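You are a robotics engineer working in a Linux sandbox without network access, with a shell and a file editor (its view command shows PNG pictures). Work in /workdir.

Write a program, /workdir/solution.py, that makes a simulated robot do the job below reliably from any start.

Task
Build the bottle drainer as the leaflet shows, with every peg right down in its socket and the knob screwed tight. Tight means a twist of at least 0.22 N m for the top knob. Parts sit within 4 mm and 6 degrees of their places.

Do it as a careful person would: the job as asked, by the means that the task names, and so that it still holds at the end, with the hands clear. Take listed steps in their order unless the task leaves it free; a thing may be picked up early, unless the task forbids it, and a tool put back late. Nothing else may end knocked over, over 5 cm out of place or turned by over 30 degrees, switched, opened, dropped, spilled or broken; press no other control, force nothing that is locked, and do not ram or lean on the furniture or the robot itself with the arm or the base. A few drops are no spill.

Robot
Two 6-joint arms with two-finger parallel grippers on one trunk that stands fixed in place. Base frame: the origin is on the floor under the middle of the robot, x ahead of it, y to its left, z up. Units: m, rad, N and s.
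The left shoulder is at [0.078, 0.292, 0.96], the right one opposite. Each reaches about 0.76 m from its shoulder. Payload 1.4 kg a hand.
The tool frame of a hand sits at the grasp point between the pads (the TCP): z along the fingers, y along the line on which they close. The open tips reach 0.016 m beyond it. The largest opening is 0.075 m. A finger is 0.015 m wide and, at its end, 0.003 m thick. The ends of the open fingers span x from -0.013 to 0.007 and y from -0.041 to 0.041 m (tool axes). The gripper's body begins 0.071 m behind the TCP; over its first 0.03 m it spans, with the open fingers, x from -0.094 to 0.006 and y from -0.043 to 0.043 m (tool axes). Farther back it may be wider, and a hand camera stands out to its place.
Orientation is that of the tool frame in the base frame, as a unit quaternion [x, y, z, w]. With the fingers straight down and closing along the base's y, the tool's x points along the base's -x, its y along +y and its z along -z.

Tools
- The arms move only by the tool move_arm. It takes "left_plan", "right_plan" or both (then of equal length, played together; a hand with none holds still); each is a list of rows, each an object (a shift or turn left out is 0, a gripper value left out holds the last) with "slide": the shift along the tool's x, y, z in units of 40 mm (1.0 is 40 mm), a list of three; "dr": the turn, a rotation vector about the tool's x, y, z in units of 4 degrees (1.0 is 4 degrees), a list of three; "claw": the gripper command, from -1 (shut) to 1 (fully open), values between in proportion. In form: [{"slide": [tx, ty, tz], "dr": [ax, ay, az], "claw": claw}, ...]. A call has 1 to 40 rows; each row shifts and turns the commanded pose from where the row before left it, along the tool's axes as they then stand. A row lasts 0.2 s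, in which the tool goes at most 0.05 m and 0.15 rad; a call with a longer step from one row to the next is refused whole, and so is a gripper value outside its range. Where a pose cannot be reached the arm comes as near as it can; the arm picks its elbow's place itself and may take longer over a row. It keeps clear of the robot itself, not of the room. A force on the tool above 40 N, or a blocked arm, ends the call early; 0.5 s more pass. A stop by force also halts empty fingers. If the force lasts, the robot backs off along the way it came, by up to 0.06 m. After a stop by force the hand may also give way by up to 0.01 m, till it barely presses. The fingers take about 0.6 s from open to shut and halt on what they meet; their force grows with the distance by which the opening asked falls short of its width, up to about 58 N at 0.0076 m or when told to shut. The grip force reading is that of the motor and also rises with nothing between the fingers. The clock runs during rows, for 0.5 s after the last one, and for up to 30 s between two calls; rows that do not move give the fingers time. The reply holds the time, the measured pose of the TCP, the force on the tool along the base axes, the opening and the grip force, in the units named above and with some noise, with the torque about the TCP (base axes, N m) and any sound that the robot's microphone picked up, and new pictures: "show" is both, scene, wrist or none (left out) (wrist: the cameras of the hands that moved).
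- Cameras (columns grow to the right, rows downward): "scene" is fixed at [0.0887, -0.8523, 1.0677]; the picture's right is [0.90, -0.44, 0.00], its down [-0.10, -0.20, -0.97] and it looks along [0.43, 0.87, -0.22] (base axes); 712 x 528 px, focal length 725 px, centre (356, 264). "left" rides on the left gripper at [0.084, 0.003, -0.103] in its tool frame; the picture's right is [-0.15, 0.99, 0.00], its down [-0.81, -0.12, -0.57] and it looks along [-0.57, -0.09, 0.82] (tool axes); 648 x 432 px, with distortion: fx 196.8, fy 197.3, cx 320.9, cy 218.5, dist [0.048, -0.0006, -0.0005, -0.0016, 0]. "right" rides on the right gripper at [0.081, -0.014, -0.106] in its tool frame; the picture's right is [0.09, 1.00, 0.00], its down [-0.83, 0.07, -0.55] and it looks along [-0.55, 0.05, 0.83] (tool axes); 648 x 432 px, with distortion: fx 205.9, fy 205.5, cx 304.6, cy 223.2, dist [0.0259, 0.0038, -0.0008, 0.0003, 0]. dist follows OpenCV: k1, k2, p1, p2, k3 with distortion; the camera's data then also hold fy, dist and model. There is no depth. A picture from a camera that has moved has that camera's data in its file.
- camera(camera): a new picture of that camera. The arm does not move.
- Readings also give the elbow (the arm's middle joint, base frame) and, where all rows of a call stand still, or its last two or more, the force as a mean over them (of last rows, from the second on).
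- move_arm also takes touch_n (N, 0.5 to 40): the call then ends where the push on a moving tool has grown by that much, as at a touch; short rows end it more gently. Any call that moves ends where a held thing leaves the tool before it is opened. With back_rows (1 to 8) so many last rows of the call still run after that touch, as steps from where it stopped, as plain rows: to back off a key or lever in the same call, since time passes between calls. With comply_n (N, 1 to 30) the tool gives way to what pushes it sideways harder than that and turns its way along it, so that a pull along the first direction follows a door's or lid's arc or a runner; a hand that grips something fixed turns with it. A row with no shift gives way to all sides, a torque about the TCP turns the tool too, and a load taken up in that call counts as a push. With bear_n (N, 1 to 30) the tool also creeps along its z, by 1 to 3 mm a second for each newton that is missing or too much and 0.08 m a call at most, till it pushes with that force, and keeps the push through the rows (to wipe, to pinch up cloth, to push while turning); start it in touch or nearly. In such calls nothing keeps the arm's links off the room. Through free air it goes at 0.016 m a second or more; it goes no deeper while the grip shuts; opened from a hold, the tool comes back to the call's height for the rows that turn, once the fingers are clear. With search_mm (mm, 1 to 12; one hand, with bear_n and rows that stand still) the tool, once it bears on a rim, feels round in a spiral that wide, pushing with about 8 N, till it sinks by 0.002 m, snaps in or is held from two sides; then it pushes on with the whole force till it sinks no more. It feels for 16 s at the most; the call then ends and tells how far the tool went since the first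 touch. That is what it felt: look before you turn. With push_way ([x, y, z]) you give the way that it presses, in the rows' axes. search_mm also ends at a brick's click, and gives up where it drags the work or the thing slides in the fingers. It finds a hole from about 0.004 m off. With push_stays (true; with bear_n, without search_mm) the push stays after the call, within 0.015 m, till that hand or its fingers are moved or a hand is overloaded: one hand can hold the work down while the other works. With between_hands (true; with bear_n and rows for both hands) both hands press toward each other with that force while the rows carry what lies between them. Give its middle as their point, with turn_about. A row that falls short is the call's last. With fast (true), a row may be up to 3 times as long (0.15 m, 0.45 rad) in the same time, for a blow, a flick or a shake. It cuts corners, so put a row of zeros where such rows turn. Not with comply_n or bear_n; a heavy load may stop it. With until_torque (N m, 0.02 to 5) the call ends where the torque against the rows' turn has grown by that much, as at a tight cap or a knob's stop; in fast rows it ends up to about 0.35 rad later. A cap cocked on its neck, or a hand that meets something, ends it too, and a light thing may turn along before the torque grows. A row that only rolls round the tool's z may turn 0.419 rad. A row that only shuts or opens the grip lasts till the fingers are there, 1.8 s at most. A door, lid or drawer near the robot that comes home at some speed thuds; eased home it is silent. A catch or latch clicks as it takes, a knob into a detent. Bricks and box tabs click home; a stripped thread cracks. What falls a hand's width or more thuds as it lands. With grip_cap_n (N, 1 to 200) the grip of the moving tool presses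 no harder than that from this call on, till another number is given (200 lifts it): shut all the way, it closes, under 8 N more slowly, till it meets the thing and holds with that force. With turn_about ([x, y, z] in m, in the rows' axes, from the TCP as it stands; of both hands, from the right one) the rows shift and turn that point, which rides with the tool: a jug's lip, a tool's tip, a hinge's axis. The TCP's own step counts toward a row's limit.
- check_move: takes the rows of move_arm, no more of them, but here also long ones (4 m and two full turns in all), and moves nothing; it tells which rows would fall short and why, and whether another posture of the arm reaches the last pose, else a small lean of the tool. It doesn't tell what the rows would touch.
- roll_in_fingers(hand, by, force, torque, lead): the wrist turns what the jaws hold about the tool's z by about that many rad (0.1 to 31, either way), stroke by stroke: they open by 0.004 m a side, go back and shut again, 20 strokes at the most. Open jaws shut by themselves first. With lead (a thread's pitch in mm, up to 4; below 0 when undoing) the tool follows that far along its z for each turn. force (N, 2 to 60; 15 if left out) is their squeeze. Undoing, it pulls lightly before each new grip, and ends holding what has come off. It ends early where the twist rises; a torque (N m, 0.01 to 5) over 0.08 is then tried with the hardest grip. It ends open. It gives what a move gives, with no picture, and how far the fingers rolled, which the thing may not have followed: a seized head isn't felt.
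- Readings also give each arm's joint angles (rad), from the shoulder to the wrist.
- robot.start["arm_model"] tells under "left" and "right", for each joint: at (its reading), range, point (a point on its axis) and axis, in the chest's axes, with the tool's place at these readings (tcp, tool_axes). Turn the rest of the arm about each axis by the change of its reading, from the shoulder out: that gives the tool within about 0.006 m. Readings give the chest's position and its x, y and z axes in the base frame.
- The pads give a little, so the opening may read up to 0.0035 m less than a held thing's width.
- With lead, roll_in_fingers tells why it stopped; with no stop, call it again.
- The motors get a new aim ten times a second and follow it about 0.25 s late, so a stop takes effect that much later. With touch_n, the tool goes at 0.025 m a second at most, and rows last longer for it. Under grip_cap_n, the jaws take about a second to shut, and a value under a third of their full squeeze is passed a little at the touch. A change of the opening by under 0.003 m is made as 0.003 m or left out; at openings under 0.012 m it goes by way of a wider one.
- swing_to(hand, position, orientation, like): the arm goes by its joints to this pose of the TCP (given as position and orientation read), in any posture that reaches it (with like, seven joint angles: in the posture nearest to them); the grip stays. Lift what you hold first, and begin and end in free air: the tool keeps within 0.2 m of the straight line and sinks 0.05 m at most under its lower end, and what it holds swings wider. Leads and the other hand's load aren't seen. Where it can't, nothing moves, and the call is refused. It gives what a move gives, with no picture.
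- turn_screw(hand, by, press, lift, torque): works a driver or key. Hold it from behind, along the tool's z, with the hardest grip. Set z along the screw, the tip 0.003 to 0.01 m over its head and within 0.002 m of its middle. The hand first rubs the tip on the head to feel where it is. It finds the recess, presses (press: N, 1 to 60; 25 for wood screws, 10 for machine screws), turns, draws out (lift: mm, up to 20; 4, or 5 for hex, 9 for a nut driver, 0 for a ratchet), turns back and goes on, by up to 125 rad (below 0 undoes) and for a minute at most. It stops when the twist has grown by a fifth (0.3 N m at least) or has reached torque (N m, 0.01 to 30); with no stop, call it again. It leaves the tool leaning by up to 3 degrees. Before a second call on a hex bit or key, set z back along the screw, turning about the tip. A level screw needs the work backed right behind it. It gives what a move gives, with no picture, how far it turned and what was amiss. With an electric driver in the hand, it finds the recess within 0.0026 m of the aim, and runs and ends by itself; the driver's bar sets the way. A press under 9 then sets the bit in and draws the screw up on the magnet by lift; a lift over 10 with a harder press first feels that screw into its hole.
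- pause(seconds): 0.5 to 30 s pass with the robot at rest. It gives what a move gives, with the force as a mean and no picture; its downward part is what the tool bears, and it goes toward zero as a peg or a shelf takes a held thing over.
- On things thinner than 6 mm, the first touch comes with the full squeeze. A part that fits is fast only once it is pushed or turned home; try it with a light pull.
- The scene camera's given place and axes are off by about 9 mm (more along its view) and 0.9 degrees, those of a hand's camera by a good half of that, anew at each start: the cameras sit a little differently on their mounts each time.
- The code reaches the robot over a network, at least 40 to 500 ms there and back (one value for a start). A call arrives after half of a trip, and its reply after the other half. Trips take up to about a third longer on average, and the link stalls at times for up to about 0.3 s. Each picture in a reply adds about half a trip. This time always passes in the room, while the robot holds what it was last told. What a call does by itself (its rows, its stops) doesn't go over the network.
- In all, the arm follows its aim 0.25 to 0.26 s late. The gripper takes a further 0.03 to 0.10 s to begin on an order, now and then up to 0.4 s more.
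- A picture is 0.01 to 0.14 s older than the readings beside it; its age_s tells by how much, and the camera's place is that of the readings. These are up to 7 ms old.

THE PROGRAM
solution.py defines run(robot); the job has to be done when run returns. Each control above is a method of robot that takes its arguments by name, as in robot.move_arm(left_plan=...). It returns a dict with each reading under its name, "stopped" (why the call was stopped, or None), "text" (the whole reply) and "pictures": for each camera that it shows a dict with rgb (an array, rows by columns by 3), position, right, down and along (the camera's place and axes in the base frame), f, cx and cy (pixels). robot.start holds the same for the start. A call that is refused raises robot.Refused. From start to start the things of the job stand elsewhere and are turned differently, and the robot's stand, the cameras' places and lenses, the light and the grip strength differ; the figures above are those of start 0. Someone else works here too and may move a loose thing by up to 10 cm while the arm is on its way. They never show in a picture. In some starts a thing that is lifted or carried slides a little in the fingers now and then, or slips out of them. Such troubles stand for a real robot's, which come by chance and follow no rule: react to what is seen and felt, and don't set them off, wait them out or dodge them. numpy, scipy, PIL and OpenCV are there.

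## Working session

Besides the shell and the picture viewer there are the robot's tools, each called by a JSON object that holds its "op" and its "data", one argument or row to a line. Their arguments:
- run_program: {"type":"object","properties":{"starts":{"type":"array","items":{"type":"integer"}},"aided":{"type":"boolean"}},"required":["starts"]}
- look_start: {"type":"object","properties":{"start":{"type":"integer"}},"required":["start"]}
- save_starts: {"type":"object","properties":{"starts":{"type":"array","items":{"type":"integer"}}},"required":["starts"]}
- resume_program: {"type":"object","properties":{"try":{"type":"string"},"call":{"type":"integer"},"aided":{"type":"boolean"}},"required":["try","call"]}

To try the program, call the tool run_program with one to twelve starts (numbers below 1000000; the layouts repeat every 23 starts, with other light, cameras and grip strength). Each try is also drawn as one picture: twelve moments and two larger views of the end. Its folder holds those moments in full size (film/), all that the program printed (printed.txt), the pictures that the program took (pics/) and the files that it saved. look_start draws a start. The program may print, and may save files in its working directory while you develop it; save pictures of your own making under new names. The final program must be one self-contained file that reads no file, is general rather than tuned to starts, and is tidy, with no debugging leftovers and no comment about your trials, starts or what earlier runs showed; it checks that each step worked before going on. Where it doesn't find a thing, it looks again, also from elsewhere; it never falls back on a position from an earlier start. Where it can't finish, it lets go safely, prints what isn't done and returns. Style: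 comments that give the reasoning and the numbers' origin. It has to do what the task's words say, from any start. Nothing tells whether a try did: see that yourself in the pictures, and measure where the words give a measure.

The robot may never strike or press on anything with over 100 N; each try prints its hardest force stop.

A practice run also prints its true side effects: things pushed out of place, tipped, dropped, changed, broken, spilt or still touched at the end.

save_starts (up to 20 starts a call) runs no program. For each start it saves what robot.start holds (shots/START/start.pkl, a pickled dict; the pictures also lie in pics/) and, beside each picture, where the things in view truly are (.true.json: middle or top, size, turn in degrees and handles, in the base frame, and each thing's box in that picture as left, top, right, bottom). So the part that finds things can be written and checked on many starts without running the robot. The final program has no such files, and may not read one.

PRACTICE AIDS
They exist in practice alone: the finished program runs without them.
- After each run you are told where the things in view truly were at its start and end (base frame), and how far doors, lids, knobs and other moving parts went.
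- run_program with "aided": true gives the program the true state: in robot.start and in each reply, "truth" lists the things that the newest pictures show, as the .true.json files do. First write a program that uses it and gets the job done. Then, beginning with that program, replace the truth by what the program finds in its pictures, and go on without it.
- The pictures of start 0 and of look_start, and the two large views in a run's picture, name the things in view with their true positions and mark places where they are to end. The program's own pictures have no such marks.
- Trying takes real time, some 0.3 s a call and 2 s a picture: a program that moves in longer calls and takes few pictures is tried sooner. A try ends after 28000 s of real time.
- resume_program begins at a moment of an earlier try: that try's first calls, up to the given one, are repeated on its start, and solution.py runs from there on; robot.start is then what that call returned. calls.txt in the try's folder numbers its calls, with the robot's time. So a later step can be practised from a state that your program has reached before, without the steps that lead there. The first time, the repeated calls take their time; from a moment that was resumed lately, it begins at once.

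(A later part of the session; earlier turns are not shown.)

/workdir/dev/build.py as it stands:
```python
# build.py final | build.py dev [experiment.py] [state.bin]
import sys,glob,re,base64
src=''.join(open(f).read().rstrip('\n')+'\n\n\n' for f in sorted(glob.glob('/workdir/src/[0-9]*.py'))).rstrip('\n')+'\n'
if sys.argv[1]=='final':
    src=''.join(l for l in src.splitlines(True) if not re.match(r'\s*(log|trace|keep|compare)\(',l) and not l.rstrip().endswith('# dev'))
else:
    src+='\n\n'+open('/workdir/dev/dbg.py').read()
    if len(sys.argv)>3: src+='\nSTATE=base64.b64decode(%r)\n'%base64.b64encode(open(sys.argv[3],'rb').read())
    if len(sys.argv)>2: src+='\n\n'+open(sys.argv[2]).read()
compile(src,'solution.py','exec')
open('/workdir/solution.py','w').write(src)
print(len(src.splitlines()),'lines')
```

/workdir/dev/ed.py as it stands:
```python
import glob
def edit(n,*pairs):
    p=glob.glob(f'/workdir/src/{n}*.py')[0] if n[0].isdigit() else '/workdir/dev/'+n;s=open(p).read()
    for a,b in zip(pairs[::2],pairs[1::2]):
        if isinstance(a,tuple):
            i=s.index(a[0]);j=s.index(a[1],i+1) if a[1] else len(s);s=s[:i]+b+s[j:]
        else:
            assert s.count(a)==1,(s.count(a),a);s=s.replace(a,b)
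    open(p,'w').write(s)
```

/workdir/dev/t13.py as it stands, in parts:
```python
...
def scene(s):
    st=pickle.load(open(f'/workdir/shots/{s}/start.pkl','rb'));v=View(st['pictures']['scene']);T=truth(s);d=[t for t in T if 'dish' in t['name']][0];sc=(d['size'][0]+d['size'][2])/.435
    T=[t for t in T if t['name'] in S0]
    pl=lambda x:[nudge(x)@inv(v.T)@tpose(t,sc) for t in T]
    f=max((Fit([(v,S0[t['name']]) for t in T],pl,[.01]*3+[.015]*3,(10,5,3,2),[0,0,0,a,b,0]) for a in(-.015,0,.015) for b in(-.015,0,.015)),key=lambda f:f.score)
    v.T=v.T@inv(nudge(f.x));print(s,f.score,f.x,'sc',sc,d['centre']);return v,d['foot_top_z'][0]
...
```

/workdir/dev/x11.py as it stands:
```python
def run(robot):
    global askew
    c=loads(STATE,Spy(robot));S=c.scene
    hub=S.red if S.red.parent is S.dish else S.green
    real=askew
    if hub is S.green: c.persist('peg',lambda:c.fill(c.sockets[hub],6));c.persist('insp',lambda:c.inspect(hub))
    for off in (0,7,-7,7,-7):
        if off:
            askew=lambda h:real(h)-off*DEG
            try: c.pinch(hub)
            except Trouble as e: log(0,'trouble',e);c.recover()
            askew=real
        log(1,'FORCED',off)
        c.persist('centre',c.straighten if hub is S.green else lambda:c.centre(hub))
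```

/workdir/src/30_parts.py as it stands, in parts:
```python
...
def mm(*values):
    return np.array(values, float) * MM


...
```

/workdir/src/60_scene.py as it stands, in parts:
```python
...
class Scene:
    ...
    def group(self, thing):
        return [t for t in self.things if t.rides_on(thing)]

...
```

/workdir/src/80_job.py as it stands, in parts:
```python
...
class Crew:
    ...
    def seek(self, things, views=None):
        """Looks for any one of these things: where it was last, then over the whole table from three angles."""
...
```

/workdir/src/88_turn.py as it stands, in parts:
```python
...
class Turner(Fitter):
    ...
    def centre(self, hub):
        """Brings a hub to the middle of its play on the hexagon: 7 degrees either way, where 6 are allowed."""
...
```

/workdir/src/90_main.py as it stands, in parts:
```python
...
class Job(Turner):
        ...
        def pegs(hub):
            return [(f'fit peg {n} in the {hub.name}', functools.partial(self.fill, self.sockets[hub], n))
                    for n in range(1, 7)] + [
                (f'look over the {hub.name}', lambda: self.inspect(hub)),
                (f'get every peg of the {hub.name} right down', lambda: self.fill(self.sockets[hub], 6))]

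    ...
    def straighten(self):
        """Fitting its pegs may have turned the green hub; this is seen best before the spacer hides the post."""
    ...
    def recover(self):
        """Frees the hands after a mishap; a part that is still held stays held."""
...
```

```bash
cd /workdir; grep -E "FORCED|askew|pinch|shut|before post|vs truth|TROUBLE|trouble|done" runs/035_start73/dbg.txt | sed 's/; peg.*//; s/  */ /g' | cut -c1-170
```

```text
 shut 0.015 0.0153
 vs truth dis [ 0.3 -0.3 1.6] -1.5; gre [-0.7 -0.4 1.8] 0.1; red [-0.3 0.6 0.8] 0.2
 shut 0.011 0.0125
 vs truth dis [-0.1 -0.7 1.6] -1.0; gre [-0.2 -0.8 1.8] 0.5; red [-0.1 -0.2 0.8] 0.1
done peg 517.9
done insp 535.9
FORCED 0
 before post -2.7
 vs truth dis [ 0.4 -0.3 1.6] -0.9; gre [ 0.3 -0.2 1.8] 0.4; red [-0.1 -0. 0.8] 0.1
 askew green hub -2.8
 vs truth dis [ 0.4 -0.4 1.6] -0.9; gre [ 0.3 -0.2 1.8] 0.4; red [-0.1 -0. 0.8] 0.1
 pinch 1 32 [[inf, inf, inf, 1.7, 1.1, inf], [1.5, inf, inf, inf, 1.6, 1.1]]
P13 c56 t557 right confirm<pinch<centre [ 0.4 -0.9 -0.1] dis 0.66/782 gre 0.61/482 red 0.75/76 kno 0.68/14 rac 0.74/265 peg 0.66/47 peg 0.76/63 peg 0.53/65 peg 0.65/36 pe
 at pinch [ 1. 1.5 -0.5]
P14 c58 t561 right confirm<pinch<centre [ 0.3 -0.1 -0. ] dis 0.68/817 gre 0.64/510 red 0.74/57 kno 0.61/16 rac 0.71/265 peg 0.75/48 peg 0.79/68 peg 0.55/70 peg 0.73/36 pe
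 at pinch [ 1.2 -0.6 0.3]
P15 c60 t564 right confirm<pinch<centre [-0.2 0.9 0.1] dis 0.67/845 gre 0.63/531 red 0.65/44 kno 0.67/16 rac 0.73/270 peg 0.56/2 peg 0.76/49 peg 0.82/71 peg 0.56/74 peg 0
 at pinch [ 0.2 -0.8 -0.4]
 shut 0.011
P16 c65 t571 right pinch<centre<straighten [0.2 0.2 0. ] dis 0.66/770 gre 0.62/486 red 0.73/70 kno 0.68/14 rac 0.74/258 peg 0.70/45 peg 0.82/64 peg 0.54/65 peg 0.72/40 pe
 askew green hub -0.4
 vs truth dis [ 0.3 -0.6 1.5] -0.6; gre [ 0.1 -0.4 1.7] 0.0; red [ 0.3 -0. 0.7] 0.0
done centre 571.3
 pinch 1 1 [[inf, inf, inf, 9.4, 9.0, inf], [6.8, inf, inf, inf, 9.4, 8.1]]
P17 c67 t581 right confirm<pinch [-0.1 -0.4 -0.5] dis 0.66/792 gre 0.62/471 rac 0.58/57 peg 0.62/49 peg 0.46/19 peg 0.78/36 peg 0.76/52 peg 0.83/62 peg 0.62/61 z 0.7163 s
 at pinch [1.1 1. 2.9]
P18 c69 t585 right confirm<pinch [-0. 0.1 0.1] dis 0.66/819 gre 0.61/496 rac 0.64/31 peg 0.65/47 peg 0.44/19 peg 0.73/32 peg 0.69/59 peg 0.74/69 peg 0.67/67 z 0.7162 s 0.
 at pinch [2. 1.5 1.3]
P19 c71 t587 right confirm<pinch [0.2 0.2 0.4] dis 0.66/819 gre 0.61/503 rac 0.60/27 peg 0.65/46 peg 0.51/18 peg 0.74/28 peg 0.69/63 peg 0.70/72 peg 0.69/69 z 0.7162 s 0.
 at pinch [-0.4 0.5 -0.5]
 shut 0.011
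P20 c76 t594 right pinch [ 0. -0.2 -0.1] dis 0.67/781 gre 0.64/484 kno 0.26/6 rac 0.59/65 peg 0.64/57 peg 0.00/0 peg 0.79/48 peg 0.78/50 peg 0.85/63 peg 0.62/62 z 0.7162 
FORCED 7
 before post 4.8
 vs truth dis [-0. -1.1 1.4] -0.3; gre [-0.3 -1. 1.6] -0.5; red [-0.2 0. 0.6] -0.0
 askew green hub 4.9
 vs truth dis [ 0. -0.5 1.4] -0.4; gre [-0.3 -0.4 1.6] -0.4; red [-0.3 -0. 0.6] -0.0
 pinch 0 19 [[inf, inf, inf, 2.5, 2.8, inf], [6.0, inf, inf, inf, 3.5, 3.4]]
P22 c81 t616 left confirm<pinch<centre [ 0.2 -0.2 0.1] dis 0.70/772 gre 0.67/476 red 0.51/56 rac 0.74/135 peg 0.68/74 peg 0.69/49 peg 0.71/57 peg 0.65/16 peg 0.78/44 peg 
 at pinch [-0.4 -0.7 0. ]
P23 c83 t619 left confirm<pinch<centre [ 0. -0. 0.] dis 0.70/791 gre 0.67/490 red 0.49/53 rac 0.74/137 peg 0.68/81 peg 0.67/56 peg 0.69/62 peg 0.61/16 peg 0.80/44 peg 0.7
 at pinch [-0.4 0.2 0.4]
P24 c85 t622 left confirm<pinch<centre [-0. -0.1 -0.1] dis 0.70/804 gre 0.67/504 red 0.50/44 rac 0.74/139 peg 0.69/85 peg 0.68/59 peg 0.70/64 peg 0.61/16 peg 0.83/44 peg 
 at pinch [-0. -1.3 0.7]
 shut 0.011
P25 c90 t630 left pinch<centre<straighten [-0.5 -0.2 -0.1] dis 0.70/763 gre 0.67/477 red 0.50/72 rac 0.75/135 peg 0.67/75 peg 0.72/50 peg 0.65/58 peg 0.00/0 peg 0.85/48 p
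 askew green hub 1.4
 vs truth dis [ 0.3 -0.2 1.4] -0.3; gre [-0.8 0.1 1.5] 0.1; red [-0.5 0.3 0.6] -0.1
done centre 629.5
 pinch 0 20 [[inf, inf, inf, 9.7, inf, inf], [inf, inf, inf, inf, inf, inf]]
P26 c92 t633 left confirm<pinch [-0.2 0.2 0.2] dis 0.67/780 gre 0.64/475 red 0.61/11 spa 0.58/23 rac 0.70/120 peg 0.69/77 peg 0.69/58 peg 0.69/59 peg 0.64/16 peg 0.73/26 
 at pinch [-0.7 -0.2 -0.7]
P27 c94 t636 left confirm<pinch [ 0.2 0.2 -0.3] dis 0.69/808 gre 0.65/496 red 0.66/10 spa 0.64/23 rac 0.72/123 peg 0.70/82 peg 0.66/57 peg 0.72/62 peg 0.57/15 peg 0.74/26
 at pinch [-1.4 1.1 -1.4]
P28 c96 t639 left confirm<pinch [ 0.1 -0.1 -0.2] dis 0.68/827 gre 0.65/510 spa 0.64/25 rac 0.74/125 peg 0.70/86 peg 0.66/56 peg 0.72/65 peg 0.54/16 peg 0.75/26 peg 0.75/4
 at pinch [-0.9 -0.5 -1.5]
 shut 0.011
P29 c101 t647 left pinch [-0.1 -0.1 0. ] dis 0.68/728 gre 0.65/471 red 0.56/37 spa 0.57/25 rac 0.68/124 peg 0.71/76 peg 0.62/58 peg 0.65/60 peg 0.00/0 peg 0.68/40 peg 0.6
FORCED -7
 before post -5.7
 vs truth dis [ 0.1 -0.1 1.4] -0.9; gre [0.1 0.3 1.6] -0.6; red [-0.1 0.5 0.6] -0.0
 askew green hub -5.7
 vs truth dis [-0. -0.2 1.4] -0.9; gre [-0.1 0.1 1.6] -0.6; red [-0.2 0.5 0.6] -0.0
 pinch 1 1 [[inf, inf, inf, 5.6, 3.1, inf], [2.7, inf, inf, inf, 3.9, 2.8]]
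P31 c106 t669 right confirm<pinch<centre [-0.4 -0.1 0.1] dis 0.68/791 gre 0.63/479 kno 0.61/14 rac 0.61/81 peg 0.58/53 peg 0.64/17 peg 0.79/36 peg 0.67/52 peg 0.84/63 peg
 at pinch [ 0.6 0.8 -0.2]
P32 c108 t672 right confirm<pinch<centre [-0. 0. -0.1] dis 0.67/813 gre 0.62/500 kno 0.58/13 rac 0.55/51 peg 0.60/52 peg 0.42/18 peg 0.76/34 peg 0.75/58 peg 0.77/68 peg 0
 at pinch [-1.1 0. -1.2]
P33 c110 t675 right confirm<pinch<centre [ 0.2 -0.1 0. ] dis 0.66/830 gre 0.61/514 kno 0.50/13 rac 0.51/39 peg 0.56/52 peg 0.39/18 peg 0.79/33 peg 0.69/61 peg 0.77/71 peg
 at pinch [-1.2 0.1 0.1]
 shut 0.011
P34 c115 t683 right pinch<centre<straighten [-0.1 0.2 0.1] dis 0.67/770 gre 0.62/473 kno 0.51/14 rac 0.57/102 peg 0.68/57 peg 0.00/0 peg 0.77/37 peg 0.80/52 peg 0.79/63 p
 askew green hub -2.0
 vs truth dis [ 0.1 -0.8 1.4] -0.6; gre [-1. -0.5 1.6] -0.6; red [-0.2 0.6 0.6] -0.0
done centre 683.1
 pinch 1 1 [[inf, inf, inf, inf, inf, inf], [10.4, inf, inf, inf, inf, inf]]
P35 c117 t687 right confirm<pinch [-0.5 -0.4 -0.2] dis 0.65/793 gre 0.60/462 kno 0.00/2 rac 0.58/55 peg 0.61/43 peg 0.36/19 peg 0.73/32 peg 0.70/51 peg 0.82/62 peg 0.67/6
 at pinch [-2. 0.8 0.9]
P36 c119 t690 right confirm<pinch [0.9 0.2 0. ] dis 0.67/822 gre 0.60/485 rac 0.52/34 peg 0.65/44 peg 0.31/19 peg 0.69/32 peg 0.77/55 peg 0.75/69 peg 0.67/66 z 0.7161 s 0
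 at pinch [-0.5 0.9 0.5]
P37 c121 t693 right confirm<pinch [-0.5 -0.2 -0.1] dis 0.65/833 gre 0.59/494 rac 0.54/32 peg 0.64/42 peg 0.50/20 peg 0.69/30 peg 0.76/55 peg 0.73/72 peg 0.69/69 z 0.7161 
 at pinch [2. 1.6 2.9]
 shut 0.011
P38 c126 t701 right pinch [-0.1 -0.2 -0.1] dis 0.68/797 gre 0.63/493 rac 0.60/60 peg 0.64/56 peg 0.56/11 peg 0.78/48 peg 0.82/51 peg 0.83/62 peg 0.65/62 z 0.7161 s 0.959
FORCED 7
 before post 4.1
 vs truth dis [-0.2 -0.9 1.4] -0.4; gre [-1.3 -0.7 1.5] -0.2; red [-0.2 0.5 0.6] -0.1
 askew green hub 4.1
 vs truth dis [-0.1 -0.4 1.3] -0.4; gre [-1.1 -0.2 1.5] -0.4; red [-0.3 0.5 0.5] -0.1
 pinch 0 19 [[inf, inf, inf, 1.9, 2.0, inf], [4.0, inf, inf, inf, 2.6, 2.3]]
P40 c131 t723 left confirm<pinch<centre [-0.2 -0.2 0. ] dis 0.69/776 gre 0.66/481 red 0.50/60 rac 0.72/134 peg 0.66/74 peg 0.71/50 peg 0.71/58 peg 0.55/16 peg 0.80/44 peg
 at pinch [ 0.9 -1.1 0.4]
P41 c133 t726 left confirm<pinch<centre [ 0.2 -0.1 -0. ] dis 0.70/792 gre 0.67/494 red 0.51/60 rac 0.72/137 peg 0.69/80 peg 0.72/56 peg 0.72/62 peg 0.59/13 peg 0.78/45 pe
 at pinch [-0.4 0.4 -1.7]
P42 c135 t729 left confirm<pinch<centre [ 0.4 -0.1 0.2] dis 0.70/812 gre 0.66/512 red 0.46/57 rac 0.75/137 peg 0.70/84 peg 0.68/59 peg 0.70/64 peg 0.65/15 peg 0.85/45 peg
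 at pinch [-0.1 -0.2 -0.8]
 shut 0.011
P43 c140 t737 left pinch<centre<straighten [-0.4 -0. -0.1] dis 0.69/759 gre 0.67/473 red 0.50/71 rac 0.70/135 peg 0.66/74 peg 0.77/49 peg 0.68/58 peg 0.00/0 peg 0.85/47 p
 askew green hub 1.2
 vs truth dis [ 0.5 -0.2 1.3] -0.5; gre [-0.4 0.1 1.5] -0.3; red [-0.8 0.9 0.5] -0.2
done centre 736.8
 pinch 0 20 [[inf, inf, inf, 9.7, inf, inf], [inf, inf, inf, inf, inf, inf]]
P44 c142 t740 left confirm<pinch [ 0.4 -0.2 0.2] dis 0.69/781 gre 0.66/477 red 0.67/8 spa 0.61/26 rac 0.73/118 peg 0.70/77 peg 0.71/57 peg 0.70/59 peg 0.62/16 peg 0.76/25
 at pinch [ 0.2 -1.4 1.2]
P45 c144 t744 left confirm<pinch [ 0. 0.5 -0.2] dis 0.68/809 gre 0.65/501 red 0.58/12 spa 0.65/22 rac 0.73/126 peg 0.70/83 peg 0.61/60 peg 0.71/63 peg 0.57/15 peg 0.72/26
 at pinch [ 0.4 0.9 -0.5]
P46 c146 t746 left confirm<pinch [-0.1 -0.3 0.2] dis 0.68/828 gre 0.65/514 red 0.57/5 spa 0.59/24 rac 0.75/127 peg 0.67/87 peg 0.69/58 peg 0.70/65 peg 0.51/16 peg 0.75/26
 at pinch [-0.3 0.8 -1.1]
 shut 0.011
P47 c151 t754 left pinch [ 0.1 -0.1 0.1] dis 0.68/750 gre 0.66/480 red 0.49/40 spa 0.65/27 rac 0.77/114 peg 0.70/75 peg 0.60/58 peg 0.65/60 peg 0.00/0 peg 0.69/39 peg 0.7
FORCED -7
 before post -6.5
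 vs truth dis [-0.5 -0.1 1.4] -0.6; gre [-0.5 0.3 1.5] -0.2; red [-0.7 1. 0.5] -0.1
 askew green hub -6.6
 vs truth dis [-0.5 -0.5 1.3] -0.6; gre [-0.4 -0.2 1.5] -0.2; red [-0.7 1.1 0.5] -0.0
 pinch 1 1 [[inf, inf, inf, 9.4, 5.0, inf], [3.6, inf, inf, inf, 5.9, 4.4]]
P49 c156 t777 right confirm<pinch<centre [-0.3 -0.2 -0.1] dis 0.67/783 gre 0.63/472 kno 0.60/14 rac 0.59/66 peg 0.60/51 peg 0.52/17 peg 0.78/35 peg 0.74/52 peg 0.81/62 pe
 at pinch [1.9 1.3 1.7]
P50 c158 t780 right confirm<pinch<centre [ 0.1 -0.2 -0.3] dis 0.66/807 gre 0.61/495 kno 0.58/13 rac 0.51/45 peg 0.61/50 peg 0.35/18 peg 0.75/32 peg 0.68/58 peg 0.74/69 pe
 at pinch [-0.1 0.4 -0.8]
P51 c160 t783 right confirm<pinch<centre [0.2 0.1 0.1] dis 0.67/825 gre 0.61/508 kno 0.48/13 rac 0.54/34 peg 0.58/50 peg 0.36/18 peg 0.74/32 peg 0.69/61 peg 0.71/72 peg 0
 at pinch [0.9 0.8 1.2]
 shut 0.011
P52 c165 t791 right pinch<centre<straighten [0.2 0.1 0.3] dis 0.67/763 gre 0.63/469 kno 0.53/15 rac 0.57/101 peg 0.61/56 peg 0.00/0 peg 0.79/36 peg 0.82/51 peg 0.81/62 pe
 askew green hub -2.2
 vs truth dis [-0.3 -0.5 1.3] -0.4; gre [-1.4 -0.1 1.5] -0.5; red [-0.7 1.1 0.5] -0.0
done centre 790.8
```

```bash
cd /workdir/dev; export OMP_NUM_THREADS=1; cp src_bak10/80_job.py ../src/; python - <<'E'
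from ed import edit
edit('90', ('''    def straighten(self):''', '''    def recover(self):'''), '', "self.straighten)", "lambda: self.centre(scene.green))",
'''*pegs(scene.green), ('set the''', '''*pegs(scene.green),
                ('set the''')
edit('88', '''mm(71 if len(self.scene.group(hub)) > 1 else -3, 37) * self.table.scale''', '''(mm(71, 45) if len(self.scene.group(hub)) > 1 else mm(-3, 37)) * self.table.scale''')
E
sed -i 's/c.straighten if hub is S.green else //' x11.py; cd ..; python dev/build.py dev dev/x11.py runs/033_start73/s_314_c314.bin
```

```text
2722 lines
```

{"op": "resume_program", "data": {
  "try": "033_start73",
  "call": 314,
  "aided": true
}}

```text
start 73: the program ran to its end; ended at 852 s after 90 calls; force stops 0; side effects: none; picture: runs/036_start73/film.png
truly, at the start (base frame, m): drip dish middle [0.527, -0.038, 0.812], turned -177.0 degrees; green hub middle [0.632, 0.203, 0.742], turned 110.0 degrees; red hub middle [0.478, -0.244, 0.742], turned -137.0 degrees; drainer peg middle [0.45, 0.266, 0.775], turned 96.0 degrees; drainer peg middle [0.492, 0.288, 0.775], turned 151.0 degrees; drainer peg middle [0.47, 0.228, 0.775], turned 158.0 degrees; drainer peg middle [0.512, 0.25, 0.775], turned -18.0 degrees; drainer peg middle [0.491, 0.19, 0.775], turned 143.0 degrees; drainer peg middle [0.533, 0.212, 0.775], turned 123.0 degrees; drainer peg middle [0.287, -0.221, 0.775], turned 60.0 degrees; drainer peg middle [0.335, -0.223, 0.775], turned -155.0 degrees; drainer peg middle [0.285, -0.264, 0.775], turned -47.0 degrees; drainer peg middle [0.333, -0.266, 0.775], turned -19.0 degrees; drainer peg middle [0.283, -0.307, 0.775], turned 18.0 degrees; drainer peg middle [0.331, -0.309, 0.775],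 turned 149.0 degrees; wooden spacer middle [0.535, -0.44, 0.742], turned 101.0 degrees
truly, at the end (base frame, m): drip dish middle [0.525, -0.038, 0.812], turned 93.0 degrees; green hub middle [0.525, -0.038, 0.77], turned 28.0 degrees; red hub middle [0.525, -0.039, 0.876], turned -88.0 degrees; drainer peg middle [0.45, 0.266, 0.775], turned 96.0 degrees; drainer peg middle [0.492, 0.289, 0.775], turned 151.0 degrees; drainer peg middle [0.47, 0.228, 0.775], turned 158.0 degrees; drainer peg middle [0.512, 0.251, 0.775], turned -18.0 degrees; drainer peg middle [0.574, -0.012, 0.799], turned 75.0 degrees; drainer peg middle [0.526, 0.018, 0.799], turned 27.0 degrees; drainer peg middle [0.572, -0.068, 0.799], turned 5.0 degrees; drainer peg middle [0.477, -0.009, 0.799], turned 56.0 degrees; drainer peg middle [0.284, -0.264, 0.775], turned -46.0 degrees; drainer peg middle [0.332, -0.266, 0.775], turned -18.0 degrees; drainer peg middle [0.475, -0.065, 0.799], turned -106.0 degrees; drainer peg middle [0.523, -0.095, 0.799], turned 168.0 degrees; wooden spacer middle [0.525, -0.038, 0.823], turned 117.0 degrees
```

```bash
cd /workdir; grep -E "FORCED|askew| pinch |shut|before post|vs truth|TROUBLE|trouble|done" runs/036_start73/dbg.txt | grep -v ^P | sed 's/; peg.*//; s/  */ /g' | cut -c1-170
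```

```text
FORCED 0
 askew red hub 0.0
 vs truth dis [-0.5 0.1 1.4] -2.3; gre [-0.5 0.1 1.6] 0.4; red [-0.4 1. 1. ] -0.3
done centre 0
 pinch 0 3 [[3.1, 3.3, inf, inf, inf, inf], [inf, 3.1, 3.3, inf, inf, inf]]
 at pinch [-1.9 0.7 -0.2]
 at pinch [ 0.8 -0.3 -0.5]
 at pinch [ 1.1 -0.1 -0.1]
 shut 0.0179
FORCED 7
 askew red hub 7.0
 vs truth dis [-0.4 -0.3 1.3] -2.4; gre [-0.4 -0.3 1.5] 0.2; red [-0.4 0.6 0.7] 0.6
 pinch 0 3 [[3.2, 3.3, inf, inf, inf, inf], [inf, 3.2, 3.2, inf, inf, inf]]
 at pinch [ 0.5 0.3 -0.3]
 at pinch [ 0.8 -0.2 -0.1]
 at pinch [-0.9 0.6 0.4]
 shut 0.0179
 askew red hub -0.1
 vs truth dis [-0.6 0.1 1.3] -2.4; gre [-0.5 0.1 1.5] 0.2; red [-0.5 1.1 0.6] 0.5
done centre 724.3
 pinch 1 15 [[3.1, 3.1, inf, inf, inf, inf], [inf, 3.2, 3.1, inf, inf, inf]]
 at pinch [ 1.7 2.4 -0.3]
 at pinch [1.4 3. 0.3]
 at pinch [ 1.8 0.3 -0.1]
 shut 0.0182
FORCED -7
 askew red hub -4.4
 vs truth dis [-1. -0.5 1.3] -2.4; gre [-0.9 -0.5 1.5] 0.3; red [-0.7 -0.8 0.7] 0.1
 pinch 0 2 [[2.0, 2.1, inf, inf, inf, inf], [inf, 2.0, 2.0, inf, inf, inf]]
 at pinch [ 0.9 0. -0.8]
 at pinch [ 0.9 -0.7 -0.3]
 at pinch [-1.4 0.2 0.3]
 shut 0.0179
 askew red hub 0.9
 vs truth dis [-0.6 -0.8 1.4] -2.4; gre [-0.6 -0.5 1.5] 0.3; red [-0.4 0.2 0.7] 0.5
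done centre 777.5
 pinch 0 3 [[2.5, 2.8, inf, inf, inf, inf], [inf, 2.6, 2.7, inf, inf, inf]]
 at pinch [-0.6 0.7 0.1]
 at pinch [-2.9 1. 0.7]
 at pinch [ 1.9 0.2 -0.7]
 shut 0.0181
FORCED 7
 askew red hub 6.5
 vs truth dis [-0.6 -0.1 1.4] -2.4; gre [-0.4 -0. 1.6] 0.2; red [-0.5 1. 0.7] -0.9
 pinch 0 3 [[2.8, 3.0, inf, inf, inf, inf], [inf, 2.9, 2.9, inf, inf, inf]]
 at pinch [ 0.6 -0.2 -1.1]
 at pinch [0.7 0.1 0.2]
 at pinch [ 2.4 -1.1 0.1]
 shut 0.0181
 askew red hub 2.2
 vs truth dis [-0.6 -0.1 1.4] -2.4; gre [-0.4 -0. 1.6] 0.2; red [-0.6 1. 0.7] -0.2
done centre 811.0
 pinch 0 11 [[5.4, 5.4, inf, inf, inf, inf], [inf, 5.5, 5.4, inf, inf, inf]]
 at pinch [-0.3 0. 0.8]
 at pinch [-1. -0.7 0.2]
 at pinch [-0.7 -0.6 0.5]
 shut 0.0189
FORCED -7
 askew red hub -4.5
 vs truth dis [-0.7 -0.3 1.4] -2.3; gre [-0.4 -0.4 1.6] 0.4; red [-0.8 -0.5 0.7] 0.1
 pinch 0 2 [[2.0, 2.1, inf, inf, inf, inf], [inf, 2.0, 2.1, inf, inf, inf]]
 at pinch [ 0.1 -0.6 -0.2]
 at pinch [-1.5 0.2 0.5]
 at pinch [-0.3 -0.3 -0.2]
 shut 0.0178
 askew red hub 1.3
 vs truth dis [-0.3 -0.3 1.5] -2.4; gre [-0.1 -0.2 1.7] 0.3; red [-0. 0.7 0.8] -0.1
done centre 851.1
```

```bash
cd /workdir/dev; export OMP_NUM_THREADS=1; python - <<'E'
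from ed import edit
edit('88', '''        for allowed in (2.5, 2.5, 3, 4):
''', '''        self.seek([self.dish])
        for allowed in (2.5, 2.5, 3, 4):    # the pictures tell it to about a degree
''')
E
cd ..; python dev/build.py dev
```

```text
2705 lines
```

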